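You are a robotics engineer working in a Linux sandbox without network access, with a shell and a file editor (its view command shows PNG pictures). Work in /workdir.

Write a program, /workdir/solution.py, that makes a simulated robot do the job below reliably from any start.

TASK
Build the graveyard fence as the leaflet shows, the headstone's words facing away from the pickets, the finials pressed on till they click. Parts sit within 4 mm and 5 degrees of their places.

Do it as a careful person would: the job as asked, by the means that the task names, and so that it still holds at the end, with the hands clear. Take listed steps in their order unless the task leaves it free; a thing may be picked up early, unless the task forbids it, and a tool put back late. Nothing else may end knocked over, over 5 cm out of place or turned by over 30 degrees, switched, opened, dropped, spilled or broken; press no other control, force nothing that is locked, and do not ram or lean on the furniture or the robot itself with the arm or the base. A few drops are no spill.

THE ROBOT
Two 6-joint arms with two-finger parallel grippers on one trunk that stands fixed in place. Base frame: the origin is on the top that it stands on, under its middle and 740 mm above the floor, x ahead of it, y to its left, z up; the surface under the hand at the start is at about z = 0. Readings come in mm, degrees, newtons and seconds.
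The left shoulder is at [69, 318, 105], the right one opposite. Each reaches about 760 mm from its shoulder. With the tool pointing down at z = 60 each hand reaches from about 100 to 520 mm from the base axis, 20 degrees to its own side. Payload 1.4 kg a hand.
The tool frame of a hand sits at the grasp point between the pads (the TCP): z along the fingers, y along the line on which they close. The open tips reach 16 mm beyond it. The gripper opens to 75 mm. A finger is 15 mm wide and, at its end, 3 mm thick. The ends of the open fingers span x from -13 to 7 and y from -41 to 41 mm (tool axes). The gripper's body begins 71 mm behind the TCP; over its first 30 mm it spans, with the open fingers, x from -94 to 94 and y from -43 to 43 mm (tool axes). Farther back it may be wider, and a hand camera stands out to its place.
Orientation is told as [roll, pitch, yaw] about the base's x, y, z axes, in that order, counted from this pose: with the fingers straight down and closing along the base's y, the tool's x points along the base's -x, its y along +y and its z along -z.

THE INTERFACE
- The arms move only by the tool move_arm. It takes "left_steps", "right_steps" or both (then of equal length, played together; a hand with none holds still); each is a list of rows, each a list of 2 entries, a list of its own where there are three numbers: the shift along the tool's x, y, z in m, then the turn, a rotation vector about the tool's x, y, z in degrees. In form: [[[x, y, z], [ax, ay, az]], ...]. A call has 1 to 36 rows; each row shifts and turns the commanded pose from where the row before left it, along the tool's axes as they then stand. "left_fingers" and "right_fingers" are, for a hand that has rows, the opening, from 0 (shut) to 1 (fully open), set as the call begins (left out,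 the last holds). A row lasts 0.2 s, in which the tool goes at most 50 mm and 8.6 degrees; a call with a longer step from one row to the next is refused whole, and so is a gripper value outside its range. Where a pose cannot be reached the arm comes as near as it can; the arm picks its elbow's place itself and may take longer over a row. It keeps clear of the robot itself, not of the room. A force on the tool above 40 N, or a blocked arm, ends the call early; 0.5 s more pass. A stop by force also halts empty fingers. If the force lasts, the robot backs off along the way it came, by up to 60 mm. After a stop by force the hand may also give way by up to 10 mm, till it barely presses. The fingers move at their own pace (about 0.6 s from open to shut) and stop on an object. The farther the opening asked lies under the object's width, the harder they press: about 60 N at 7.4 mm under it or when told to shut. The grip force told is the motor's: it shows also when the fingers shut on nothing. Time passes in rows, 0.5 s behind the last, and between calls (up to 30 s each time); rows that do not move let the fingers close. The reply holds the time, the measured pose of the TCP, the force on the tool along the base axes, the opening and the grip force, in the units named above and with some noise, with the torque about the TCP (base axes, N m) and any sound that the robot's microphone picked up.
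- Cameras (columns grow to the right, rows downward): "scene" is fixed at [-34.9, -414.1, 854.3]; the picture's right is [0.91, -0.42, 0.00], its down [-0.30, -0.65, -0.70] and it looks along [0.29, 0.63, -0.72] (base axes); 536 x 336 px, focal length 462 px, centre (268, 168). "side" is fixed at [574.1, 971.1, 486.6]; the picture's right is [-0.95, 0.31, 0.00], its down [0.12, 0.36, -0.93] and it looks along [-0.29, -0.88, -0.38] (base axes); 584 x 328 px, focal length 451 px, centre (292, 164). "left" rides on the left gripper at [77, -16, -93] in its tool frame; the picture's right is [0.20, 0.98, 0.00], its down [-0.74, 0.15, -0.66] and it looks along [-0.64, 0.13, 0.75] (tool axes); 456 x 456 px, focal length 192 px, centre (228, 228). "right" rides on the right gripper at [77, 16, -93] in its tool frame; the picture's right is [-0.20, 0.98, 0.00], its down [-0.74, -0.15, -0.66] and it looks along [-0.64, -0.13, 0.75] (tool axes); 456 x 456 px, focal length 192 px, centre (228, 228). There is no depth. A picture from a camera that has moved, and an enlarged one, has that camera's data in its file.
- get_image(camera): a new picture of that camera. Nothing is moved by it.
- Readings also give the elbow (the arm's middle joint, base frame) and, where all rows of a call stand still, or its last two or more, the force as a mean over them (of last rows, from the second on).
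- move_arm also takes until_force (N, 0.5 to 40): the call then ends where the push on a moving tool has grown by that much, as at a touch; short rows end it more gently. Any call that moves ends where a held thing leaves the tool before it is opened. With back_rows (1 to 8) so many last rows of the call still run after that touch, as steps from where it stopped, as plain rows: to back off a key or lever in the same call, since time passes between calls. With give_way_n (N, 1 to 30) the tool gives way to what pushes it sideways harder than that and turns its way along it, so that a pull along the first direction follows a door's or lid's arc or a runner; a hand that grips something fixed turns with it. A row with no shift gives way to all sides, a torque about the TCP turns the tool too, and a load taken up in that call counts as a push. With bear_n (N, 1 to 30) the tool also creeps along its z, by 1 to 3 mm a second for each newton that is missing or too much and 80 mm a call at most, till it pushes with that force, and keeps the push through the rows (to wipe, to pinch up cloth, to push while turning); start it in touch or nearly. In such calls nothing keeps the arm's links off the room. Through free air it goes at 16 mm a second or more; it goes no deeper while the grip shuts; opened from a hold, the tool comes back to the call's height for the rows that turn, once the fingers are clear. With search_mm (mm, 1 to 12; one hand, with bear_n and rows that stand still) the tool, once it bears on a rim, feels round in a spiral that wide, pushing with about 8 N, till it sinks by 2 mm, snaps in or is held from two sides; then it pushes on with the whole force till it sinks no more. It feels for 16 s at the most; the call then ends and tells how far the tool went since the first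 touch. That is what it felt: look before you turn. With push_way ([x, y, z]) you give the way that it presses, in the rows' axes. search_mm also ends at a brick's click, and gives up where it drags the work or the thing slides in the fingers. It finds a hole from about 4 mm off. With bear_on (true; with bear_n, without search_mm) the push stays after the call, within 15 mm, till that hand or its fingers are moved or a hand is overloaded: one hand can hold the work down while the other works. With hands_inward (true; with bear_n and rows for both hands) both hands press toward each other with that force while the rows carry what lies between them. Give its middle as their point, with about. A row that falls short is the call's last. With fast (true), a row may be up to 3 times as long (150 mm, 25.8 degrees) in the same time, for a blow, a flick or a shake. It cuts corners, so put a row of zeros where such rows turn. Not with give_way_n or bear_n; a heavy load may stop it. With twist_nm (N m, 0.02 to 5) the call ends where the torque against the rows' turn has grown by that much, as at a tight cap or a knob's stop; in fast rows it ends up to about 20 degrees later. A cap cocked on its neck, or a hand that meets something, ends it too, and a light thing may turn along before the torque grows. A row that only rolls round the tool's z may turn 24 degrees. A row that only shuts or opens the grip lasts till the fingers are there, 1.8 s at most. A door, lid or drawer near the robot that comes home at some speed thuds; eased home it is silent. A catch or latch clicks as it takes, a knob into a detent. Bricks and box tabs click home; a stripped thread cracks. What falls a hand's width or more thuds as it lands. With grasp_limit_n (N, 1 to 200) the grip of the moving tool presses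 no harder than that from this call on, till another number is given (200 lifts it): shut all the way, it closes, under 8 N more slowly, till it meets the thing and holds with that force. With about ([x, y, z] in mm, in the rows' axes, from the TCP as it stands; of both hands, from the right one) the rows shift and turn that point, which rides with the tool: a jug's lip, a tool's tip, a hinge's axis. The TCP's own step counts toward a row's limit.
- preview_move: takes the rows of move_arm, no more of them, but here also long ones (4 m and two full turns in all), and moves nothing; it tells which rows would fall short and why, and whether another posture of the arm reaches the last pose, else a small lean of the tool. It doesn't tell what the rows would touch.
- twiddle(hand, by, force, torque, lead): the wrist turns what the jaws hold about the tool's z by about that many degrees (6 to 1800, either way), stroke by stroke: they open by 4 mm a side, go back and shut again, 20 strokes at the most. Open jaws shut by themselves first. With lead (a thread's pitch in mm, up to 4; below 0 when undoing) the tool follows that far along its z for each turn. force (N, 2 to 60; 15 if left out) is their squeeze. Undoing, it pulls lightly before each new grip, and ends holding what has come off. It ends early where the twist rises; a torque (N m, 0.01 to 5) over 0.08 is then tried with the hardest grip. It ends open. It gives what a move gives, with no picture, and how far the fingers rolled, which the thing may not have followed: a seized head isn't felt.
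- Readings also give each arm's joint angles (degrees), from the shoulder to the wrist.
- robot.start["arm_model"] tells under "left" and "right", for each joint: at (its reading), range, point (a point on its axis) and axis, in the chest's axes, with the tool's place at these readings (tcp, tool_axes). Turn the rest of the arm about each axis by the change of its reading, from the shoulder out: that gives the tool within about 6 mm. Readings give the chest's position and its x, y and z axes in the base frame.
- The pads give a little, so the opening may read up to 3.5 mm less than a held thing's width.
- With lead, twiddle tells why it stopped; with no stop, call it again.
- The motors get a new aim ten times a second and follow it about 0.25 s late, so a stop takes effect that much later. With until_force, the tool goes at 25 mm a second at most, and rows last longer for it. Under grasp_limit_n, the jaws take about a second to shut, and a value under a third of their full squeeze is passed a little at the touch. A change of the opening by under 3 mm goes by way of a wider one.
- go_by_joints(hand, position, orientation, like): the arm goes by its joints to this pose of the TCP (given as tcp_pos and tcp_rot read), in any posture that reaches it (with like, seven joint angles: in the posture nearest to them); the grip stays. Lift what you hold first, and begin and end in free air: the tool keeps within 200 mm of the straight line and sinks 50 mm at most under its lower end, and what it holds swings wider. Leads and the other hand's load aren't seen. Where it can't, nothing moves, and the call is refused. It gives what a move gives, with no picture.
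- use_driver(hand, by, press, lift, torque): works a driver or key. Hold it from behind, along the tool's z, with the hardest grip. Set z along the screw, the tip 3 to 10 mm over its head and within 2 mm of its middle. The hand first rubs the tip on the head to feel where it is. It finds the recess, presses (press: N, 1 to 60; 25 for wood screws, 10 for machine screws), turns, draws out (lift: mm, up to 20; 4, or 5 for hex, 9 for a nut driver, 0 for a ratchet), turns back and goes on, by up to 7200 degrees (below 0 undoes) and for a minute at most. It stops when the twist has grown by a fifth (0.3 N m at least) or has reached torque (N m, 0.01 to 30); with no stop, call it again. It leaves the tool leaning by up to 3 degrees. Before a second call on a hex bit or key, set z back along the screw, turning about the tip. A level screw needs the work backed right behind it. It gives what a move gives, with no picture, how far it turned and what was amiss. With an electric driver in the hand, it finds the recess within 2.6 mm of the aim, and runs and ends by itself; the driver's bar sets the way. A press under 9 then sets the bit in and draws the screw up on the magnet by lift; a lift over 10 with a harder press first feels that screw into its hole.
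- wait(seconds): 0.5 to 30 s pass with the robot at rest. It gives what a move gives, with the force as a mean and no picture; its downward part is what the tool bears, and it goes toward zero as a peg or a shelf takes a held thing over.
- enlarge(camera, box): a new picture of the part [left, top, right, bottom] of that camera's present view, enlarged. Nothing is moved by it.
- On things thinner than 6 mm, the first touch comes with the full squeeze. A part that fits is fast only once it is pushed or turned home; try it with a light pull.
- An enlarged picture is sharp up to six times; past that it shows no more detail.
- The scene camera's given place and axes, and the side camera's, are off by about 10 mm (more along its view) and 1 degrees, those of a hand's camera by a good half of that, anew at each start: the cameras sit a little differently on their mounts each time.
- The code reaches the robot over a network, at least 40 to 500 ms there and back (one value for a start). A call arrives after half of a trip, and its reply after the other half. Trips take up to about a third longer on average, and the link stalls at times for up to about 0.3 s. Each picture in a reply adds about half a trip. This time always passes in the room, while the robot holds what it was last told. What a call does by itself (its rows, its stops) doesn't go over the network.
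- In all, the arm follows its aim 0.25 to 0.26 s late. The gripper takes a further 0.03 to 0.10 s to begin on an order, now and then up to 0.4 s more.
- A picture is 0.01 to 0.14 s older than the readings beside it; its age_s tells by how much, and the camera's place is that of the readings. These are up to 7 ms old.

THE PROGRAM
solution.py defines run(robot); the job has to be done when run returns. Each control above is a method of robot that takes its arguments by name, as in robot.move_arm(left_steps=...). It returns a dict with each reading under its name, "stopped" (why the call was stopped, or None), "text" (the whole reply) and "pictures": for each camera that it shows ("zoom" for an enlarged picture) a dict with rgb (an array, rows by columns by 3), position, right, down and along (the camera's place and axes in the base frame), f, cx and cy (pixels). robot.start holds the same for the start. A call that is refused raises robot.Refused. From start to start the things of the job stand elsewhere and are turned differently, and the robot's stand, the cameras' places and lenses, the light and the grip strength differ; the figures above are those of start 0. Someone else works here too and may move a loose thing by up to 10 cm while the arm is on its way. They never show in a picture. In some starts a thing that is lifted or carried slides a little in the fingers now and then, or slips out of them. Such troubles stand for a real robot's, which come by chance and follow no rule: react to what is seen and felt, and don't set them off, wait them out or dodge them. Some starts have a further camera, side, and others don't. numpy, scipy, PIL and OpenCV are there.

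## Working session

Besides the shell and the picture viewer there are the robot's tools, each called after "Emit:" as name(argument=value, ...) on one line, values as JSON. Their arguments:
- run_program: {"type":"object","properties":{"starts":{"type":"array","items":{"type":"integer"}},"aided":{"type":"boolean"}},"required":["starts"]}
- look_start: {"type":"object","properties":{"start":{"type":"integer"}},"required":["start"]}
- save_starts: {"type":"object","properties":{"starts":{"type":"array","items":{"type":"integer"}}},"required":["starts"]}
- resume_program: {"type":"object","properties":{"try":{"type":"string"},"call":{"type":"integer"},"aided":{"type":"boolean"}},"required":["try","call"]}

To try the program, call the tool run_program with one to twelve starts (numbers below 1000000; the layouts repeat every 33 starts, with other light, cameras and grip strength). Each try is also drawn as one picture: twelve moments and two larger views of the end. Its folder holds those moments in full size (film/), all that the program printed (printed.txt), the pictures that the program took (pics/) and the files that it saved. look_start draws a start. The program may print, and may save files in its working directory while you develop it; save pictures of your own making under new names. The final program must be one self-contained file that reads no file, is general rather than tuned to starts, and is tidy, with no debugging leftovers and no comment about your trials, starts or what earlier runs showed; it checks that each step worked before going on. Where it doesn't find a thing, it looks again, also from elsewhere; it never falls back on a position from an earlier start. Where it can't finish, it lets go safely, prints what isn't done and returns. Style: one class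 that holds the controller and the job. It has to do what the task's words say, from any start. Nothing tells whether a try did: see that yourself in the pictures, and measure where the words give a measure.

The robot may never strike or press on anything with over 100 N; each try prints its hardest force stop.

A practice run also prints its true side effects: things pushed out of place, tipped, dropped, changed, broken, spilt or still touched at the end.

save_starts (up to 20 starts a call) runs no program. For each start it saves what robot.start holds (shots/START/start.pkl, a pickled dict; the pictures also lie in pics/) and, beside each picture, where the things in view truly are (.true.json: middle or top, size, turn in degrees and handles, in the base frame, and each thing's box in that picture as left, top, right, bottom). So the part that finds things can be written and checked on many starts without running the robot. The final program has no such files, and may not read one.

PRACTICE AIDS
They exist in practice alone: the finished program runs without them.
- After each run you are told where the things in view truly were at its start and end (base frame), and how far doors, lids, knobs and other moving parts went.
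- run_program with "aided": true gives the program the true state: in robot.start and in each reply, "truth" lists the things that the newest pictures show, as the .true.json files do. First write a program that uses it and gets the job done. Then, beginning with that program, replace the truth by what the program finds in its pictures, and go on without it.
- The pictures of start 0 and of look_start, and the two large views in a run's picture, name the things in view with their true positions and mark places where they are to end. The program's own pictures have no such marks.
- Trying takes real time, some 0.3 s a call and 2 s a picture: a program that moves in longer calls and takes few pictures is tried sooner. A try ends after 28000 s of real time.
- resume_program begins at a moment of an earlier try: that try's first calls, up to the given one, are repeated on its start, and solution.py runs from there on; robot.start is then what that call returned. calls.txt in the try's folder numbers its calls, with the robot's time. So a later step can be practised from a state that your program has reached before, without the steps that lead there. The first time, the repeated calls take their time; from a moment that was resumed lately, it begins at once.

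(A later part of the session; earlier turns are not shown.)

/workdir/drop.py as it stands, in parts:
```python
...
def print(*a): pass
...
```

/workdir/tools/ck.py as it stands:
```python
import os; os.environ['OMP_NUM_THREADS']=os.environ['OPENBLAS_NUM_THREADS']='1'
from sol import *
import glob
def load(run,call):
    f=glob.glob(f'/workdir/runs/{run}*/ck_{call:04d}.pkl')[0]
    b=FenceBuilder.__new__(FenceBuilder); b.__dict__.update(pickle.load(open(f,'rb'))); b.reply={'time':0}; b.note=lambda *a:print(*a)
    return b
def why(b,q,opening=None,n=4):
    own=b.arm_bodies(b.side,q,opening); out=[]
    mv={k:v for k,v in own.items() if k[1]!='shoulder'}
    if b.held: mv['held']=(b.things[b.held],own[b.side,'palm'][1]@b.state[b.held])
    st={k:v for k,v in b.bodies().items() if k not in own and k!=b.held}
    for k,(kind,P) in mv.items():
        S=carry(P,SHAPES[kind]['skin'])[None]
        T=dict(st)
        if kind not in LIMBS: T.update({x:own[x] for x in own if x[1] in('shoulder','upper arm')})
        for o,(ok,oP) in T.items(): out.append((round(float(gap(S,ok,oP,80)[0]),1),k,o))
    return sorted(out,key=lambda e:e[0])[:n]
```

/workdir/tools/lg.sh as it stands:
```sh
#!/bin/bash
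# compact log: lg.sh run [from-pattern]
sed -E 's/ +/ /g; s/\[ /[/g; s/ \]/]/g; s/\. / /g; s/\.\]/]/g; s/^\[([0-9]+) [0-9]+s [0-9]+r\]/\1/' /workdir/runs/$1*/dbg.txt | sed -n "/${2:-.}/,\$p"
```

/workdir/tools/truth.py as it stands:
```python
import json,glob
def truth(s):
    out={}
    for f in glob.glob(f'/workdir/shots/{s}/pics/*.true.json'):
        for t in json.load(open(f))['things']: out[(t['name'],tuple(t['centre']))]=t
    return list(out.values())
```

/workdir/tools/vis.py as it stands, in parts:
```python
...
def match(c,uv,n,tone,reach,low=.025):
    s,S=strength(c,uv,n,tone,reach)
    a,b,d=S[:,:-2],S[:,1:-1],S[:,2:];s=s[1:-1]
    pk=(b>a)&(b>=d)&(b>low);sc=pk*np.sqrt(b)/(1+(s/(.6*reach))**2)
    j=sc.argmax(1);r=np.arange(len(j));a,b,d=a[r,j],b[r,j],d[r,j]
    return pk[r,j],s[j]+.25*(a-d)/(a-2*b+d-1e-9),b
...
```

```bash
cd /workdir && tools/lg.sh 018_start124 | sed -n 1,110p | cut -c1-230; cat tools/t9.py; cat tools/mont.py; ls shots | tr '\n' ' '
```

```text
0 PLAN ['scene', 'side']
0 look [1] ['left'] finger+:1.00/68 finger-:0.99/75
0 look [2] ['right'] finger+:1.00/67 finger-:0.94/77
4 rated base [(0.42, 0.41, 0.59, 161, 510, 170), (0.41, 0.41, 0.56, 153, 517, 121), (0.37, 0.53, 0.4, 129, 541, -116), (0.36, 0.35, 0.53, 159, 529, 133)]
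4 rated block [(0.75, 0.81, 0.91, 78, 242, 360), (0.74, 0.81, 0.91, 76, 245, 357), (0.74, 0.8, 0.9, 81, 244, 358), (0.73, 0.77, 0.92, 77, 242, 363)]
4 close ('block', 0.75, 0.81, 0.92, 76, 242, 360)
4 found block scene 0.75 [242.2 360.1 16.8] [-0 0 100]
4 rated filled-holder [(0.36, 0.46, 0.49, 72, 51, 636)]
4 rated rail [(0.74, 0.78, 0.92, 86, 321, 159), (0.74, 0.76, 0.92, 91, 325, 160), (0.72, 0.76, 0.9, 90, 324, 159), (0.72, 0.76, 0.89, 90, 324, 159)]
5 close ('rail', 0.79, 0.8, 0.9, 290, 321, 160)
5 found rail scene 0.79 [321.2 160.7 6] [-0 0 100]
5 rated leaflet [(0.88, 0.95, 1.0, 118, 566, 228), (0.88, 0.95, 1.0, 118, 566, 227), (0.86, 0.9, 1.0, 107, 616, -385), (0.85, 0.9, 1.0, 106, 615, -383)]
5 close ('leaflet 0', 0.88, 0.95, 1.0, 119, 561, 231)
5 found leaflet 0 scene 0.88 [568.3 232 145.8] [7 -0.4 99.8]
5 close ('leaflet 1', 0.86, 0.91, 1.0, 109, 609, -378)
5 found leaflet 1 scene 0.86 [614.5 -375.5 145] [6.4 -0.7 99.8]
6 look [3] ['side'] block:0.81/72 rail:0.66/103
6 rated base [(0.75, 0.72, 0.91, 267, 250, 144), (0.75, 0.71, 0.91, 268, 250, 144), (0.56, 0.5, 0.75, 220, 251, 144)]
6 close ('base', 0.76, 0.72, 0.93, 271, 251, 144)
6 found base side 0.76 [234.6 143.3 22.1] [-0.1 -0.6 100]
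6 rated filled-holder [(0.77, 0.75, 0.96, 144, 327, -65), (0.77, 0.74, 0.96, 140, 326, -62), (0.76, 0.74, 0.95, 139, 326, -65), (0.7, 0.77, 0.8, 142, 325, -65)]
6 close ('filled-holder', 0.77, 0.74, 0.96, 143, 327, -64)
6 found filled-holder side 0.77 [326.4 -64.3 41] [-0.2 -0.1 100]
7 look [4] ['scene'] block:0.73/83 rail:0.88/242 base:0.37/166
7 rated tall [(0.88, 0.96, 0.98, 118, 270, 387), (0.8, 0.87, 0.91, 117, 271, 332), (0.4, 0.47, 0.54, 96, 214, 386), (0.39, 0.44, 0.53, 118, 215, 330)]
8 close ('tall 0', 0.88, 0.96, 0.98, 113, 270, 387) ('short', 0.76, 0.87, 0.86, 93, 270, 387)
8 found tall 0 scene 0.88 [270.3 387.2 88.5] [0 -0 100]
9 close ('tall 1', 0.79, 0.87, 0.9, 110, 271, 332) ('short', 0.66, 0.75, 0.77, 92, 271, 332)
9 found tall 1 scene 0.79 [271.5 331.5 88.5] [0 -0 100]
9 rated short [(0.82, 0.95, 0.98, 47, 214, 386), (0.49, 0.52, 0.66, 95, 215, 330)]
10 close ('short 0', 0.84, 0.96, 0.98, 58, 214, 386)
10 found short 0 scene 0.84 [214.2 386.1 73.5] [-0 -0 100]
11 close ('short 1', 0.51, 0.49, 0.73, 94, 215, 330)
12 look [5] ['side'] tall0:0.69/55 tall1:0.90/39 short0:0.44/78
12 rated short [(0.51, 0.59, 0.76, 34, 214, 333)]
13 close ('short 1', 0.59, 0.66, 0.81, 48, 214, 333)
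13 travel [-17.7 -22.2 98.5 82.3 68.7 -44.5] 1
16 look [6] ['left'] block:0.25/59 rail:0.37/238 base:0.20/491 filled-holder:0.24/153 tall0:0.12/94 tall1:0.16/93 short0:0.09/43
16 rated short []
16 travel [-3 -21.4 97.1 80.9 92.6 6.3] 1
19 look [7] ['left'] block:0.15/134 rail:0.95/201 base:0.65/74 tall0:0.30/77 tall1:0.10/84 short0:0.11/73
19 rated short []
19 MISHAP the pickets can't be told apart 75.1 [245.3 320.9 252]
20 travel [-60 32 34.2 68.9 90 0] 1
22 travel [-131.8 37.5 28.4 78.7 87.5 1.5] 1
26 look [8] ['scene'] block:0.94/78 rail:0.86/73 base:0.66/89 filled-holder:0.83/54
27 look [9] ['side'] block:0.86/64 rail:0.80/92 base:0.93/272 filled-holder:0.96/143
28 look [10] ['scene'] block:0.72/82 rail:0.87/222 base:0.34/171
28 rated tall [(0.88, 0.96, 0.99, 116, 270, 385), (0.79, 0.87, 0.9, 115, 271, 329), (0.39, 0.46, 0.53, 93, 214, 384), (0.38, 0.43, 0.52, 117, 215, 328)]
29 close ('tall 0', 0.88, 0.96, 0.99, 113, 270, 385) ('short', 0.77, 0.87, 0.87, 93, 270, 385)
29 found tall 0 scene 0.88 [270.3 385.1 88.4] [-0.1 -0 100]
30 close ('tall 1', 0.78, 0.87, 0.89, 109, 271, 329) ('short', 0.65, 0.74, 0.78, 90, 271, 329)
30 found tall 1 scene 0.78 [271.2 329.5 88.4] [-0.1 -0 100]
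30 rated short [(0.81, 0.95, 0.96, 49, 214, 384), (0.49, 0.51, 0.67, 96, 215, 328)]
31 close ('short 0', 0.84, 0.96, 0.98, 58, 214, 384)
31 found short 0 scene 0.84 [214.1 384.3 73.3] [-0.1 -0 100]
32 close ('short 1', 0.5, 0.5, 0.71, 95, 215, 328)
33 look [11] ['side'] tall0:0.66/58 tall1:0.92/37 short0:0.44/75
33 rated short [(0.48, 0.56, 0.75, 32, 214, 330)]
34 close ('short 1', 0.62, 0.68, 0.85, 47, 214, 330)
34 travel [-13.7 -16.9 98.6 80.4 79.2 -16.6] 1
37 look [12] ['left'] block:0.25/97 rail:0.86/266 base:0.37/204 tall0:0.03/80 tall1:0.00/81 short0:0.05/62
37 rated short []
37 travel [-1.8 -19.6 99.9 79.4 89 10.2] 1
40 look [13] ['left'] block:0.94/126 rail:1.00/254 base:0.39/122 tall0:0.90/87 tall1:0.89/92 short0:0.77/74
40 rated short [(0.65, 0.79, 0.78, 54, 214, 325)]
41 close ('short 1', 0.61, 0.72, 0.73, 71, 214, 325)
41 MISHAP the pickets can't be told apart 75.1 [257.7 322.4 215.3]
42 travel [-60 32 34.2 68.9 90 0] 1
44 travel [-127 22.9 43.2 79.2 93.4 7.2] 1
47 look [14] ['scene'] block:0.73/78 rail:0.69/61 base:0.45/65 filled-holder:0.84/49
48 look [15] ['side'] block:0.86/66 rail:0.82/90 base:0.94/266 filled-holder:0.96/141
49 look [16] ['scene'] block:0.51/81 rail:0.61/202 base:0.16/177
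49 rated tall [(0.87, 0.96, 0.98, 111, 270, 382), (0.79, 0.87, 0.9, 111, 271, 326), (0.42, 0.48, 0.56, 91, 214, 381), (0.41, 0.47, 0.55, 115, 214, 325)]
50 close ('tall 0', 0.88, 0.96, 0.99, 115, 270, 382) ('short', 0.77, 0.87, 0.88, 96, 270, 382)
50 found tall 0 scene 0.88 [269.8 382.1 88.6] [-0.1 -0 100]
51 close ('tall 1', 0.8, 0.87, 0.92, 111, 271, 326) ('short', 0.65, 0.75, 0.75, 92, 271, 326)
51 found tall 1 scene 0.8 [270.8 326.3 88.6] [-0.1 -0 100]
51 rated short [(0.82, 0.95, 0.98, 47, 214, 381), (0.53, 0.53, 0.73, 93, 214, 325)]
52 close ('short 0', 0.84, 0.96, 0.98, 58, 214, 381)
52 found short 0 scene 0.84 [213.6 381.2 73.5] [-0.2 -0 100]
53 close ('short 1', 0.5, 0.52, 0.68, 98, 215, 325)
54 look [17] ['side'] tall0:0.62/58 tall1:0.84/38 short0:0.48/73
54 rated short [(0.56, 0.62, 0.87, 30, 214, 327)]
55 close ('short 1', 0.6, 0.66, 0.83, 48, 214, 327)
55 travel [-30 -40.4 108.3 78.4 86.9 -0.9] 1
58 look [18] ['left'] block:0.84/69 rail:0.98/55 tall0:0.89/70 tall1:0.84/100 short0:0.96/50
58 rated short [(0.8, 0.92, 0.96, 48, 215, 325)]
59 close ('short 1', 0.82, 0.92, 0.98, 57, 215, 325)
59 found short 1 left 0.82 [214.3 324.7 73.7] [-0.2 -0.1 100]
59 travel [36.1 -15.3 103.9 75.3 60.2 -57.1] 1
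62 look [19] ['left'] rail:0.88/170 base:0.84/360 filled-holder:0.90/125
62 travel [23.1 -16.8 107.1 80.6 95.9 36.2] 1
65 look [20] ['left'] block:0.99/147 rail:1.00/259 base:0.88/545 tall0:0.98/50 tall1:1.00/27 short0:0.96/74 short1:0.90/52
65 travel [6.8 -10.3 103 75.4 64.8 -60.2] 1
68 look [21] ['left'] rail:0.98/131 base:0.79/439 filled-holder:0.93/84 tall1:0.81/88
68 travel [-133.9 25 39.6 78.9 90.8 0.8] 2
72 look [22] ['scene'] rail:0.80/41 base:0.78/32 filled-holder:0.96/230
72 rated finial [(0.71, 0.73, 0.95, 58, 176, -43)]
73 close ('finial 0', 0.74, 0.75, 0.94, 90, 176, -43)
73 found finial 0 scene 0.74 [175.8 -43.4 24] [-0 -0 100]
74 look [23] ['scene'] rail:1.00/29 base:0.92/13 filled-holder:0.99/263 finial0:1.00/14
74 rated finial []
75 look [24] ['scene'] block:1.00/156 rail:0.92/133 base:0.69/147 filled-holder:0.99/139 tall0:0.99/75 tall1:0.97/66 short0:1.00/37 short1:0.82/60 finial0:0.89/45
75 rated finial [(0.7, 0.73, 0.96, 47, 51, 98), (0.68, 0.79, 1.0, 21, 151, 87), (0.63, 0.72, 1.0, 19, 151, 87), (0.63, 0.72, 1.0, 19, 151, 87)]
76 close ('finial 1', 0.76, 0.77, 0.95, 96, 51, 98)
76 found finial 1 scene 0.76 [51 98.4 24] [0 -0 100]
77 close ('finial 2', 0.7, 0.74, 0.95, 43, 151, 87)
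77 found finial 2 scene 0.7 [151.3 87.3 24] [0 -0 100]
78 look [25] ['scene'] block:1.00/32 rail:0.92/146 base:0.72/128 filled-holder:0.98/200 tall0:1.00/87 tall1:0.99/79 short0:1.00/25 short1:0.73/70
from ck import *
import sys
from truth import truth
def world(s):
    class R: start=pickle.load(open(f'../shots/{s}/start.pkl','rb'))
    b=FenceBuilder(R);T=truth(s);b.note=lambda *a:0
    b.joints['right']=np.array([-55,0,90,60,90,0.]);b.joints['left']=np.array([-75,-10,90,60,90,0.])
    ys=[t['centre'][1] for t in T if 'picket' in t['name']];by=(min(ys)+max(ys))/2
    b.put('base',shift(256,by-205),[0]*6);b.put('block',shift(250,by),[0]*6);b.put('holder',shift(330,by-410),[0]*6);b.put('stone',shift(330,by-410,6),[0]*6)
    for n,x,y in zip(PICKETS,(278,278,222,222),(-28,28,-28,28)): b.put(n,shift(x,by+y,6),[0]*6)
    k=0
    for t in T:
        P=shift(*t['centre'][:2])@turn(2,t['yaw']+90)
        if t['name']=='finial' and k<4: b.put(f'finial {k}',P,[0]*6);k+=1
        if 'rail' in t['name']: b.put('rail',P,[0]*6)
        if t['name']=='fence leaflet': b.put('leaflet 0',P,[0]*6)
    b.read_leaflet();return b
if __name__=='__main__':
  for s in map(int,sys.argv[1:]):
    b=world(s)
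    for n in FINIALS:
        p=b.state[n][:2,3]
        if np.hypot(*(p-[60,300]))>145: continue
        o=f"{s} {p.round()} f={b.foresee(n,b.state[n]):.0f}"
        for b.side in HAND:
            t0=time.time();pl=b.plans(n,shift(330,-130),20)
            if pl:
                sc,g,col=pl[0];o+=f" | {b.side[0]} s{sc:.0f} room {b.room(np.array(col),g['opening'],(n,),1).min():.0f} cant {untwist(g['cant'])[3]:.0f} tilt {np.degrees(np.arcsin(-g['pose'][2,0])):.0f} op {g['opening']} {col[-1].round()} {time.time()-t0:.0f}s"
        b.side='left';print(o.replace('  ',' ').replace('. ',' '),flush=True)
import sys
from PIL import Image, ImageDraw
def mont(files,out,cols=3,scale=1.0,label=True):
    ims=[Image.open(f).convert('RGB') if isinstance(f,str) else Image.fromarray(f) for f in files]
    w=int(max(i.width for i in ims)*scale);h=int(max(i.height for i in ims)*scale)
    rows=(len(ims)+cols-1)//cols
    M=Image.new('RGB',(w*cols,h*rows))
    for k,i in enumerate(ims):
        i=i.resize((int(i.width*scale),int(i.height*scale)),Image.LANCZOS)
        if label and isinstance(files[k],str):
            ImageDraw.Draw(i).text((2,2),files[k][-34:],fill=(255,255,0))
        M.paste(i,((k%cols)*w,(k//cols)*h))
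    M.save(out)
if __name__=='__main__':
    mont(sys.argv[4:],sys.argv[1],int(sys.argv[2]),float(sys.argv[3]))
0 1 10 100010 1001 11 12 124 125 13 14 15 16 17 18 19 2 20 200011 2002 21 22 23 24 25 26 27 28 29 3 30 300012 3003 31 32 33 34 35 36 37 38 39 4 400013 4004 5 500014 5005 6 600015 60006 7 700016 70007 8 800017 80008 9 900018 90009 
```

```bash
cd /workdir && ls runs/018_start124/pics | head -30; tools/py mont.py ../v/a.png 2 0.7 ../runs/018_start124/ov/008.jpg ../runs/018_start124/ov/009.jpg ../runs/018_start124/ov/006.jpg ../runs/018_start124/ov/010.jpg; cat tools/truth.py
```

```text
000_left.json
000_left.png
000_right.json
000_right.png
000_scene.json
000_scene.png
000_side.json
000_side.png
006_scene.json
006_scene.png
007_zoom.json
007_zoom.png
009_side.json
009_side.png
010_zoom.json
010_zoom.png
012_zoom.json
012_zoom.png
013_zoom.json
013_zoom.png
014_zoom.json
014_zoom.png
015_zoom.json
015_zoom.png
016_zoom.json
016_zoom.png
017_zoom.json
017_zoom.png
021_left.json
021_left.png
import json,glob
def truth(s):
    out={}
    for f in glob.glob(f'/workdir/shots/{s}/pics/*.true.json'):
        for t in json.load(open(f))['things']: out[(t['name'],tuple(t['centre']))]=t
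    return list(out.values())
```

View /workdir/v/a.png

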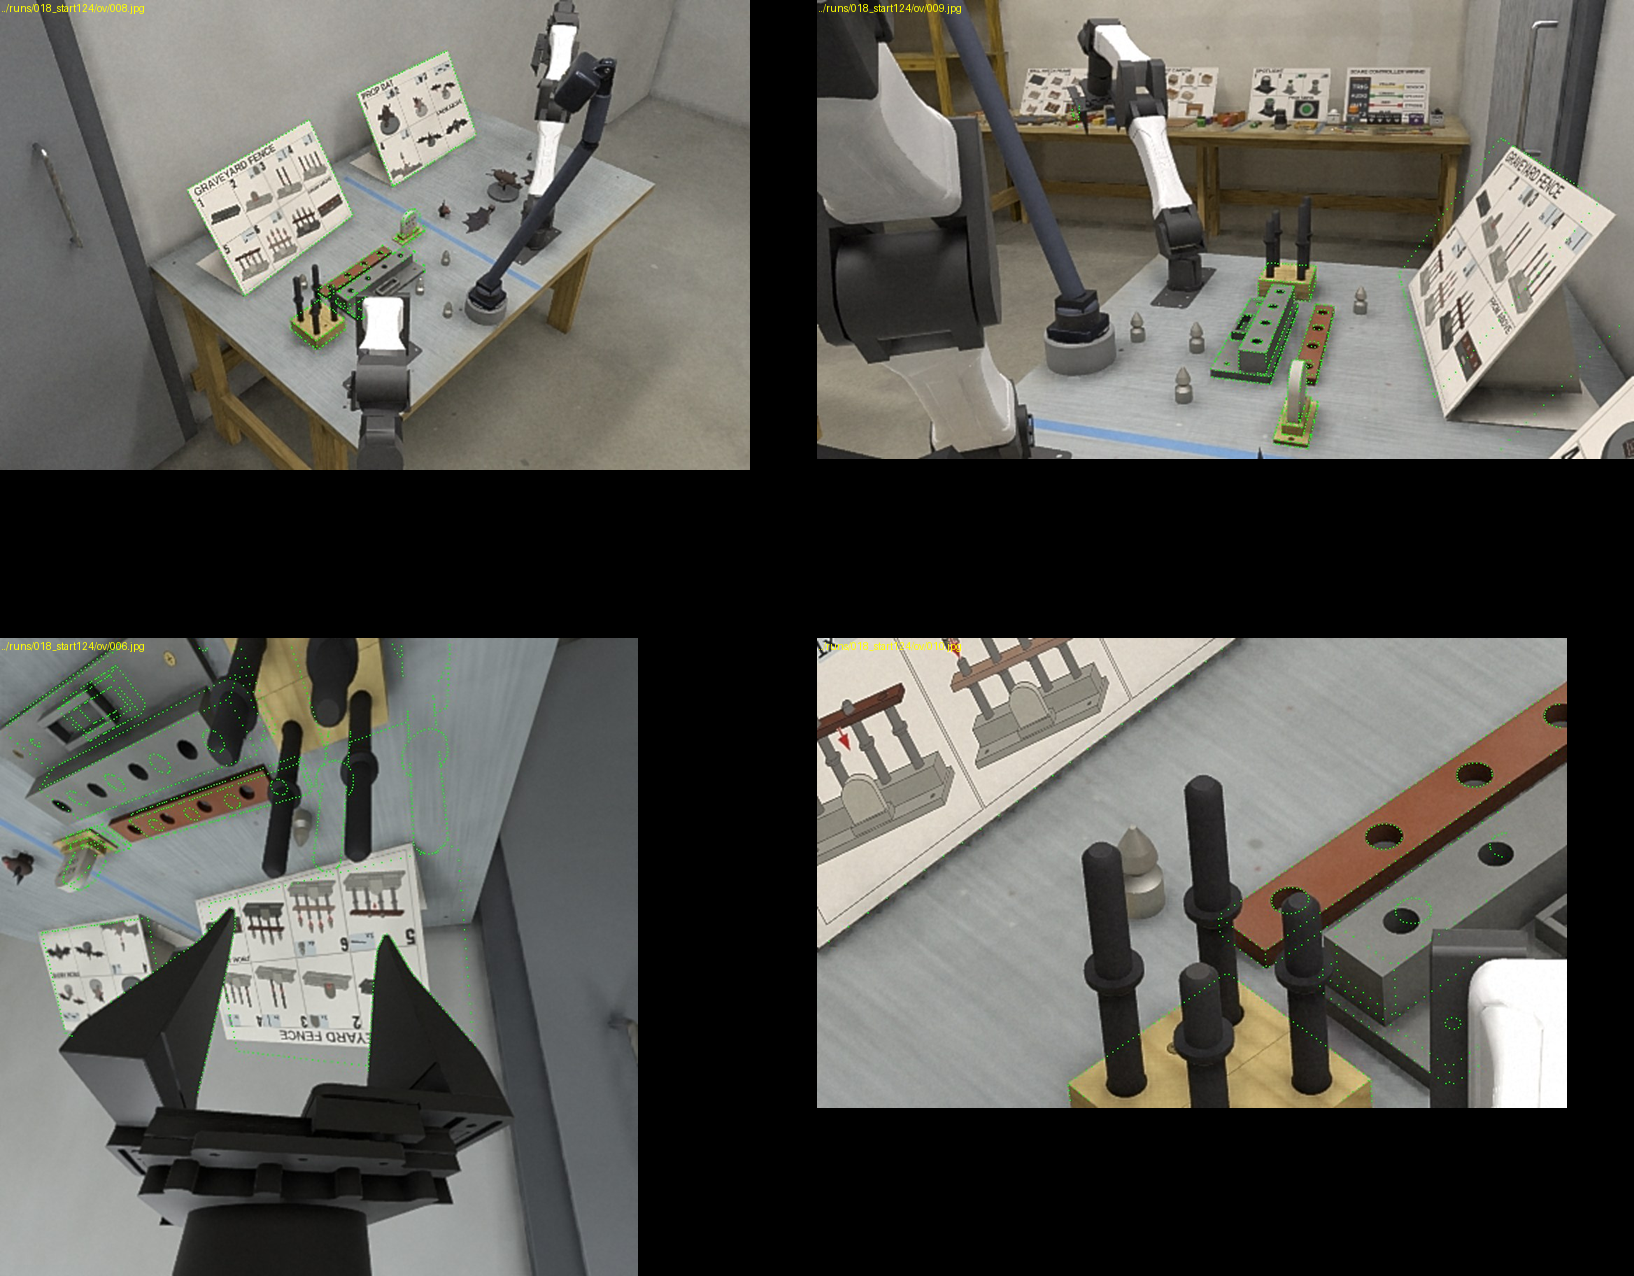

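```bash
cd /workdir && for d in runs/01[4-8]*; do n=$(basename $d); echo "$n $(tools/lg.sh $n | grep 'found leaflet 0' | head -1 | cut -d' ' -f6-) | $(tools/lg.sh $n | grep 'found base' | head -1 | cut -d' ' -f4-8)"; tools/lg.sh $n | grep "look \[[0-9]*\] \['left'\]" | sed -n 2,4p | python3 -c "
import sys,re
o=[]
for l in sys.stdin:
    m=re.findall(r'(\S+):([\d.]+)/(\d+)',l); n=sum(int(c) for _,_,c in m)
    o.append('%.2f/%d b%s'%(sum(float(s)*int(c) for _,s,c in m)/n,n,[s+'/'+c for a,s,c in m if a=='base']))
print('      ',*o)"; done 2>&1 | sed "s/\['//g; s/'\]//g"; python3 -c "
import sys; sys.path.insert(0,'tools')
from truth import truth
for s in (124,125,0,5):
    print([(t['name'],t['centre'],t['size'],t['yaw'],t.get('tilt')) for t in truth(s) if 'fence leaflet' in t['name']])"
```

```text
014_start3  | 
      
015_start39 0.85 [605.9 230.9 3.4 -0.1 3.6 3.6] | scene 0.73 [261.4 224.5 -0
       0.87/473 b0.87/339 0.93/492 b0.83/154 0.89/637 b0.88/482
015_start47 0.88 [531.5 417.2 0.8 0.6 4.3 -6.7] | scene 0.81 [248.8 339.9 -0
       0.85/362 b0.91/108 0.82/397 b0.74/154 0.94/740 b0.95/547
015_start56 0.85 [601.4 323.7 -1 -0.6 3.2 -0.2] | scene 0.82 [247.7 324.2 -0
       0.99/863 b0.99/522 0.96/803 b0.92/409 0.97/986 b0.95/531
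016_start33 0.89 [581.4 146.7 5.7 -0.5 3.8 4.5] | scene 0.74 [246.8 166.2 0
       0.91/621 b0.89/397 0.94/1349 b0.87/557 0.92/680 b0.87/400
016_start38 0.89 [611.6 329.7 11.6 -0.5 3.7 -0.8] | scene 0.77 [261.2 219.4 -0
       0.84/554 b0.82/407 0.91/1116 b0.82/475 0.87/829 b0.82/458
016_start46 0.89 [552.9 4.9 7.1 -0.2 4.1 -14.3] | scene 0.83 [242.7 103 -0
       0.83/406 b0.81/285 0.93/1253 b0.93/518 0.94/860 b0.93/519
016_start49 0.89 [563.5 299.3 7.9 -0.6 3.8 -3.3] | scene 0.78 [237 218.1 0
       0.82/668 b0.91/413 0.97/1226 b0.97/515 0.97/1325 b0.97/562
016_start50 0.88 [564.8 178.9 11 -0.1 3.1 -6.5] | scene 0.79 [270.8 126.1 -0
       0.92/428 b0.91/279 0.96/1142 b0.94/527 0.95/820 b0.93/536
016_start80 0.88 [514.5 422 7.1 1.4 4.6 -5.3] | scene 0.75 [239.5 323.2 -0
       0.94/911 b0.93/537 0.90/931 b0.81/422 0.84/948 b0.73/537
017_start100 0.89 [561.7 332.7 8.8 -0.4 3.4 -2.5] | scene 0.81 [243.3 219.4 -0
       0.94/706 b0.92/434 0.97/1291 b0.95/502 0.90/936 b0.87/549
017_start103 0.89 [580.2 266.6 8.6 -0.6 3.6 2.7] | scene 0.76 [272.4 218.4 0
       0.96/863 b0.96/474 0.96/1324 b0.96/526 0.92/792 b0.88/430
017_start106 0.88 [625.7 70.5 9.4 -0.8 3.9 -1.3] | scene 0.78 [266.5 115.7 0
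       0.97/617 b0.95/288 0.33/1008 b0.37/508 0.88/830 b0.81/384
017_start107 0.89 [572.6 307.4 8.4 -0.4 4.4 -5.1] | scene 0.77 [226 202.2 -0
       0.96/569 b0.97/59 0.94/541 b0.89/258 0.96/814 b0.92/373
017_start108 0.89 [606.9 161.9 10.4 -0.6 3.5 -6.3] | scene 0.73 [267.7 122.6 -0
       0.90/618 b0.84/261 0.96/917 b0.96/504 0.87/711 b0.81/413
017_start109 0.89 [585.2 19.6 11.3 -0.7 3.6 -3.6] | scene 0.74 [250.1 105 -0
       0.93/686 b0.92/379 0.96/970 b0.92/396 0.95/785 b0.93/457
018_start110 0.89 [561.9 17.2 137.9] [7.3 2 99.7] | scene 0.79 [216.8 103.6 22]
       0.89/664 b0.92/278 0.97/1247 b0.96/520 0.94/770 b0.91/453
018_start111 0.89 [606.9 185.5 138.3] [6.5 1 99.8] | scene 0.72 [239 159.3 22]
       0.67/584 b0.65/425 0.93/1181 b0.87/532 0.91/668 b0.89/442
018_start114 0.88 [543.7 101.1 143.5] [6.6 0.7 99.8] | scene 0.75 [218.7 171.7 22]
       0.92/692 b0.86/356 0.96/812 b0.92/273 0.92/1323 b0.90/552
018_start118 0.89 [603.6 281.8 145] [5.7 0.7 99.8] | scene 0.73 [224.9 167.6 22]
       0.97/862 b0.96/509 0.99/1245 b0.99/560 0.95/873 b0.96/489
018_start120 0.89 [599.2 41.1 142.2] [7.1 0.7 99.7] | scene 0.78 [228.1 95.5 22]
       0.74/610 b0.72/418 0.98/1085 b0.98/559 0.89/647 b0.86/442
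018_start121 0.89 [620.4 255.4 142.1] [5.7 0.7 99.8] | scene 0.77 [240.6 200.4 22]
       0.67/831 b0.90/485 0.92/1431 b0.90/550 0.89/714 b0.89/385
018_start124 0.88 [568.3 232 145.8] [7 -0.4 99.8] | side 0.76 [234.6 143.3 22.1]
       0.23/1171 b0.20/491 0.46/643 b0.65/74 0.42/790 b0.37/204
018_start125 0.88 [576.3 216 140] [6.2 -1.5 99.8] | scene 0.79 [225.3 128.3 22]
       0.90/1070 b0.94/530 0.87/822 b0.86/485 0.93/971 b0.90/496
[('fence leaflet', [579.0, 180.0, 133.0], [420.0, 193.0, 265.0], -85.0, 0)]
[('fence leaflet', [592.0, 206.0, 133.0], [420.0, 193.0, 265.0], -91.0, 0)]
[]
[]
```

```bash
cd /workdir && cat > tools/t12.py <<'E'
import re,glob,numpy as np,collections
D=collections.defaultdict(list)
for f in sorted(glob.glob('../runs/01[5-8]*/dbg.txt')):
    for l in open(f):
        m=re.match(r"\[(\d+) .*look \[\d+\] \['(\w+)'\] (.*)",l)
        if not m: continue
        k=[(float(s),int(c)) for a,s,c in re.findall(r'(\S+):([\d.]+)/(\d+)',m[3]) if a in('base','block','holder','filled-holder')]
        n=sum(c for s,c in k)
        if n>=100: D[m[2]].append((sum(s*c for s,c in k)/n,n,f.split('/')[2],int(m[1])))
for c,v in D.items():
    print(c,len(v),np.percentile([x[0] for x in v],[1,3,10,25,50]).round(2))
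    print('   ',[(round(a,2),n,r[:3]+r[9:],k) for a,n,r,k in sorted(v)[:14]])
E
tools/py t12.py; cat runs/016_start33/calls.txt | head -50 | cut -c1-100; cat runs/016_start33/pics/0*_left.json | head -c 1500
```

```text
side 170 [0.78 0.85 0.9  0.93 0.96]
    [(0.55, 264, '018111', 6), (0.76, 274, '01650', 6), (0.79, 483, '018120', 6), (0.84, 148, '018120', 80), (0.84, 651, '018120', 74), (0.85, 399, '01680', 6), (0.86, 127, '018120', 625), (0.86, 246, '018110', 68), (0.86, 182, '01539', 42), (0.87, 136, '018121', 5), (0.88, 409, '018120', 656), (0.89, 727, '018120', 321), (0.89, 278, '018111', 223), (0.89, 234, '018120', 201)]
scene 443 [0.74 0.83 0.89 0.92 0.95]
    [(0.27, 258, '018124', 49), (0.46, 253, '018124', 28), (0.49, 249, '018124', 7), (0.66, 192, '018124', 47), (0.74, 154, '01539', 8), (0.74, 230, '018111', 571), (0.8, 254, '01680', 7), (0.8, 289, '018114', 379), (0.8, 221, '018124', 26), (0.81, 116, '018125', 37), (0.81, 121, '018125', 798), (0.82, 227, '01539', 294), (0.82, 251, '018111', 713), (0.83, 420, '018111', 823)]
left 1915 [0.71 0.78 0.84 0.89 0.93]
    [(0.21, 703, '018124', 16), (0.33, 208, '018124', 19), (0.33, 301, '018124', 37), (0.34, 132, '018111', 797), (0.36, 697, '017106', 17), (0.4, 186, '01650', 93), (0.42, 101, '018110', 543), (0.47, 212, '01633', 69), (0.55, 141, '017100', 336), (0.55, 142, '017100', 336), (0.58, 161, '01680', 272), (0.62, 194, '01638', 410), (0.62, 194, '01638', 410), (0.67, 248, '018124', 40)]
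right 17 [0.37 0.41 0.64 0.88 0.93]
    [(0.35, 611, '018124', 156), (0.49, 526, '017100', 423), (0.74, 660, '017100', 426), (0.86, 598, '017100', 429), (0.88, 481, '018124', 128), (0.91, 279, '018124', 144), (0.91, 272, '018124', 131), (0.92, 439, '018124', 125), (0.93, 557, '018124', 175), (0.93, 690, '018124', 122), (0.93, 197, '018124', 137), (0.94, 199, '018124', 137), (0.94, 588, '018124', 149), (0.95, 600, '018124', 149)]
1 6.3 s move_arm
2 13.9 s move_arm
3 14.0 s get_image
4 20.3 s enlarge
5 20.9 s get_image
6 21.2 s enlarge
7 21.5 s enlarge
8 21.7 s enlarge
9 22.1 s enlarge
10 22.3 s enlarge
11 22.8 s enlarge
12 23.4 s preview_move
13 31.3 s move_arm
14 34.9 s move_arm
15 35.0 s get_image
16 35.6 s preview_move
17 39.4 s move_arm
18 39.5 s get_image
19 40.1 s preview_move
20 44.0 s move_arm
21 44.1 s get_image
22 44.4 s preview_move
23 52.2 s move_arm
24 54.6 s move_arm
25 54.7 s enlarge
26 55.0 s enlarge
27 55.2 s enlarge
28 55.6 s enlarge
29 55.9 s enlarge
30 56.5 s enlarge
31 56.8 s enlarge
32 57.3 s enlarge
33 73.7 s preview_move
34 81.6 s move_arm
35 84.6 s move_arm
36 84.7 s get_image
37 85.0 s enlarge
38 85.2 s enlarge
39 87.4 s move_arm
40 87.5 s preview_move
41 91.9 s move_arm
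42 92.0 s get_image
43 92.3 s preview_move
44 96.3 s move_arm
45 97.7 s move_arm
46 97.8 s preview_move
47 99.8 s move_arm
48 101.6 s move_arm
49 101.7 s get_image
50 102.0 s enlarge
{"position": [110.5, 610.3, 208.3], "right": [-0.2229, 0.9748, -0.0057], "down": [0.743, 0.1736, 0.6464], "along": [0.6311, 0.1398, -0.763], "f": 192.0, "cx": 228.0, "cy": 228.0, "age_s": 0.036}{"position": [191.2, 193.7, 243.6], "right": [0.946, 0.3213, -0.0442], "down": [0.2169, -0.5252, 0.8229], "along": [0.2411, -0.788, -0.5666], "f": 192.0, "cx": 228.0, "cy": 228.0, "age_s": 0.044}{"position": [174.5, 138.2, 252.9], "right": [-0.3768, 0.9245, -0.0574], "down": [0.6321, 0.302, 0.7137], "along": [0.6771, 0.2327, -0.6982], "f": 192.0, "cx": 228.0, "cy": 228.0, "age_s": 0.027}{"position": [239.6, 295.6, 248.9], "right": [0.9539, 0.2982, -0.0354], "down": [0.1756, -0.4581, 0.8714], "along": [0.2436, -0.8373, -0.4894], "f": 192.0, "cx": 228.0, "cy": 228.0, "age_s": 0.036}{"position": [74.2, 197.5, 172.2], "right": [-0.1802, 0.9785, 0.1002], "down": [0.7288, 0.0645, 0.6816], "along": [0.6606, 0.1958, -0.7248], "f": 192.0, "cx": 228.0, "cy": 228.0, "age_s": 0.039}{"position": [71.6, 196.9, 118.0], "right": [-0.1779, 0.9779, 0.1099], "down": [0.7303, 0.0563, 0.6808], "along": [0.6596, 0.2015, -0.7242], "f": 192.0, "cx": 228.0, "cy": 228.0, "age_s": 0.038}{"position": [73.9, 196.7, 173.7], "right": [-0.1783, 0.9789, 0.0997], "down": [0.7229, 0.0616, 0.6882], "along": [0.6675, 0.1947, -0.7186], "f": 192.0, "cx": 228.0, "cy": 228.0, "age_s": 0.034}{"position": [63.6, 140.6, 164.3], "right": [0.8946, 0.4448, 0.0438], "down": [0.2933, -0.6583, 0.6933], "along": [0.3372, -0.6074, -0.71
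```

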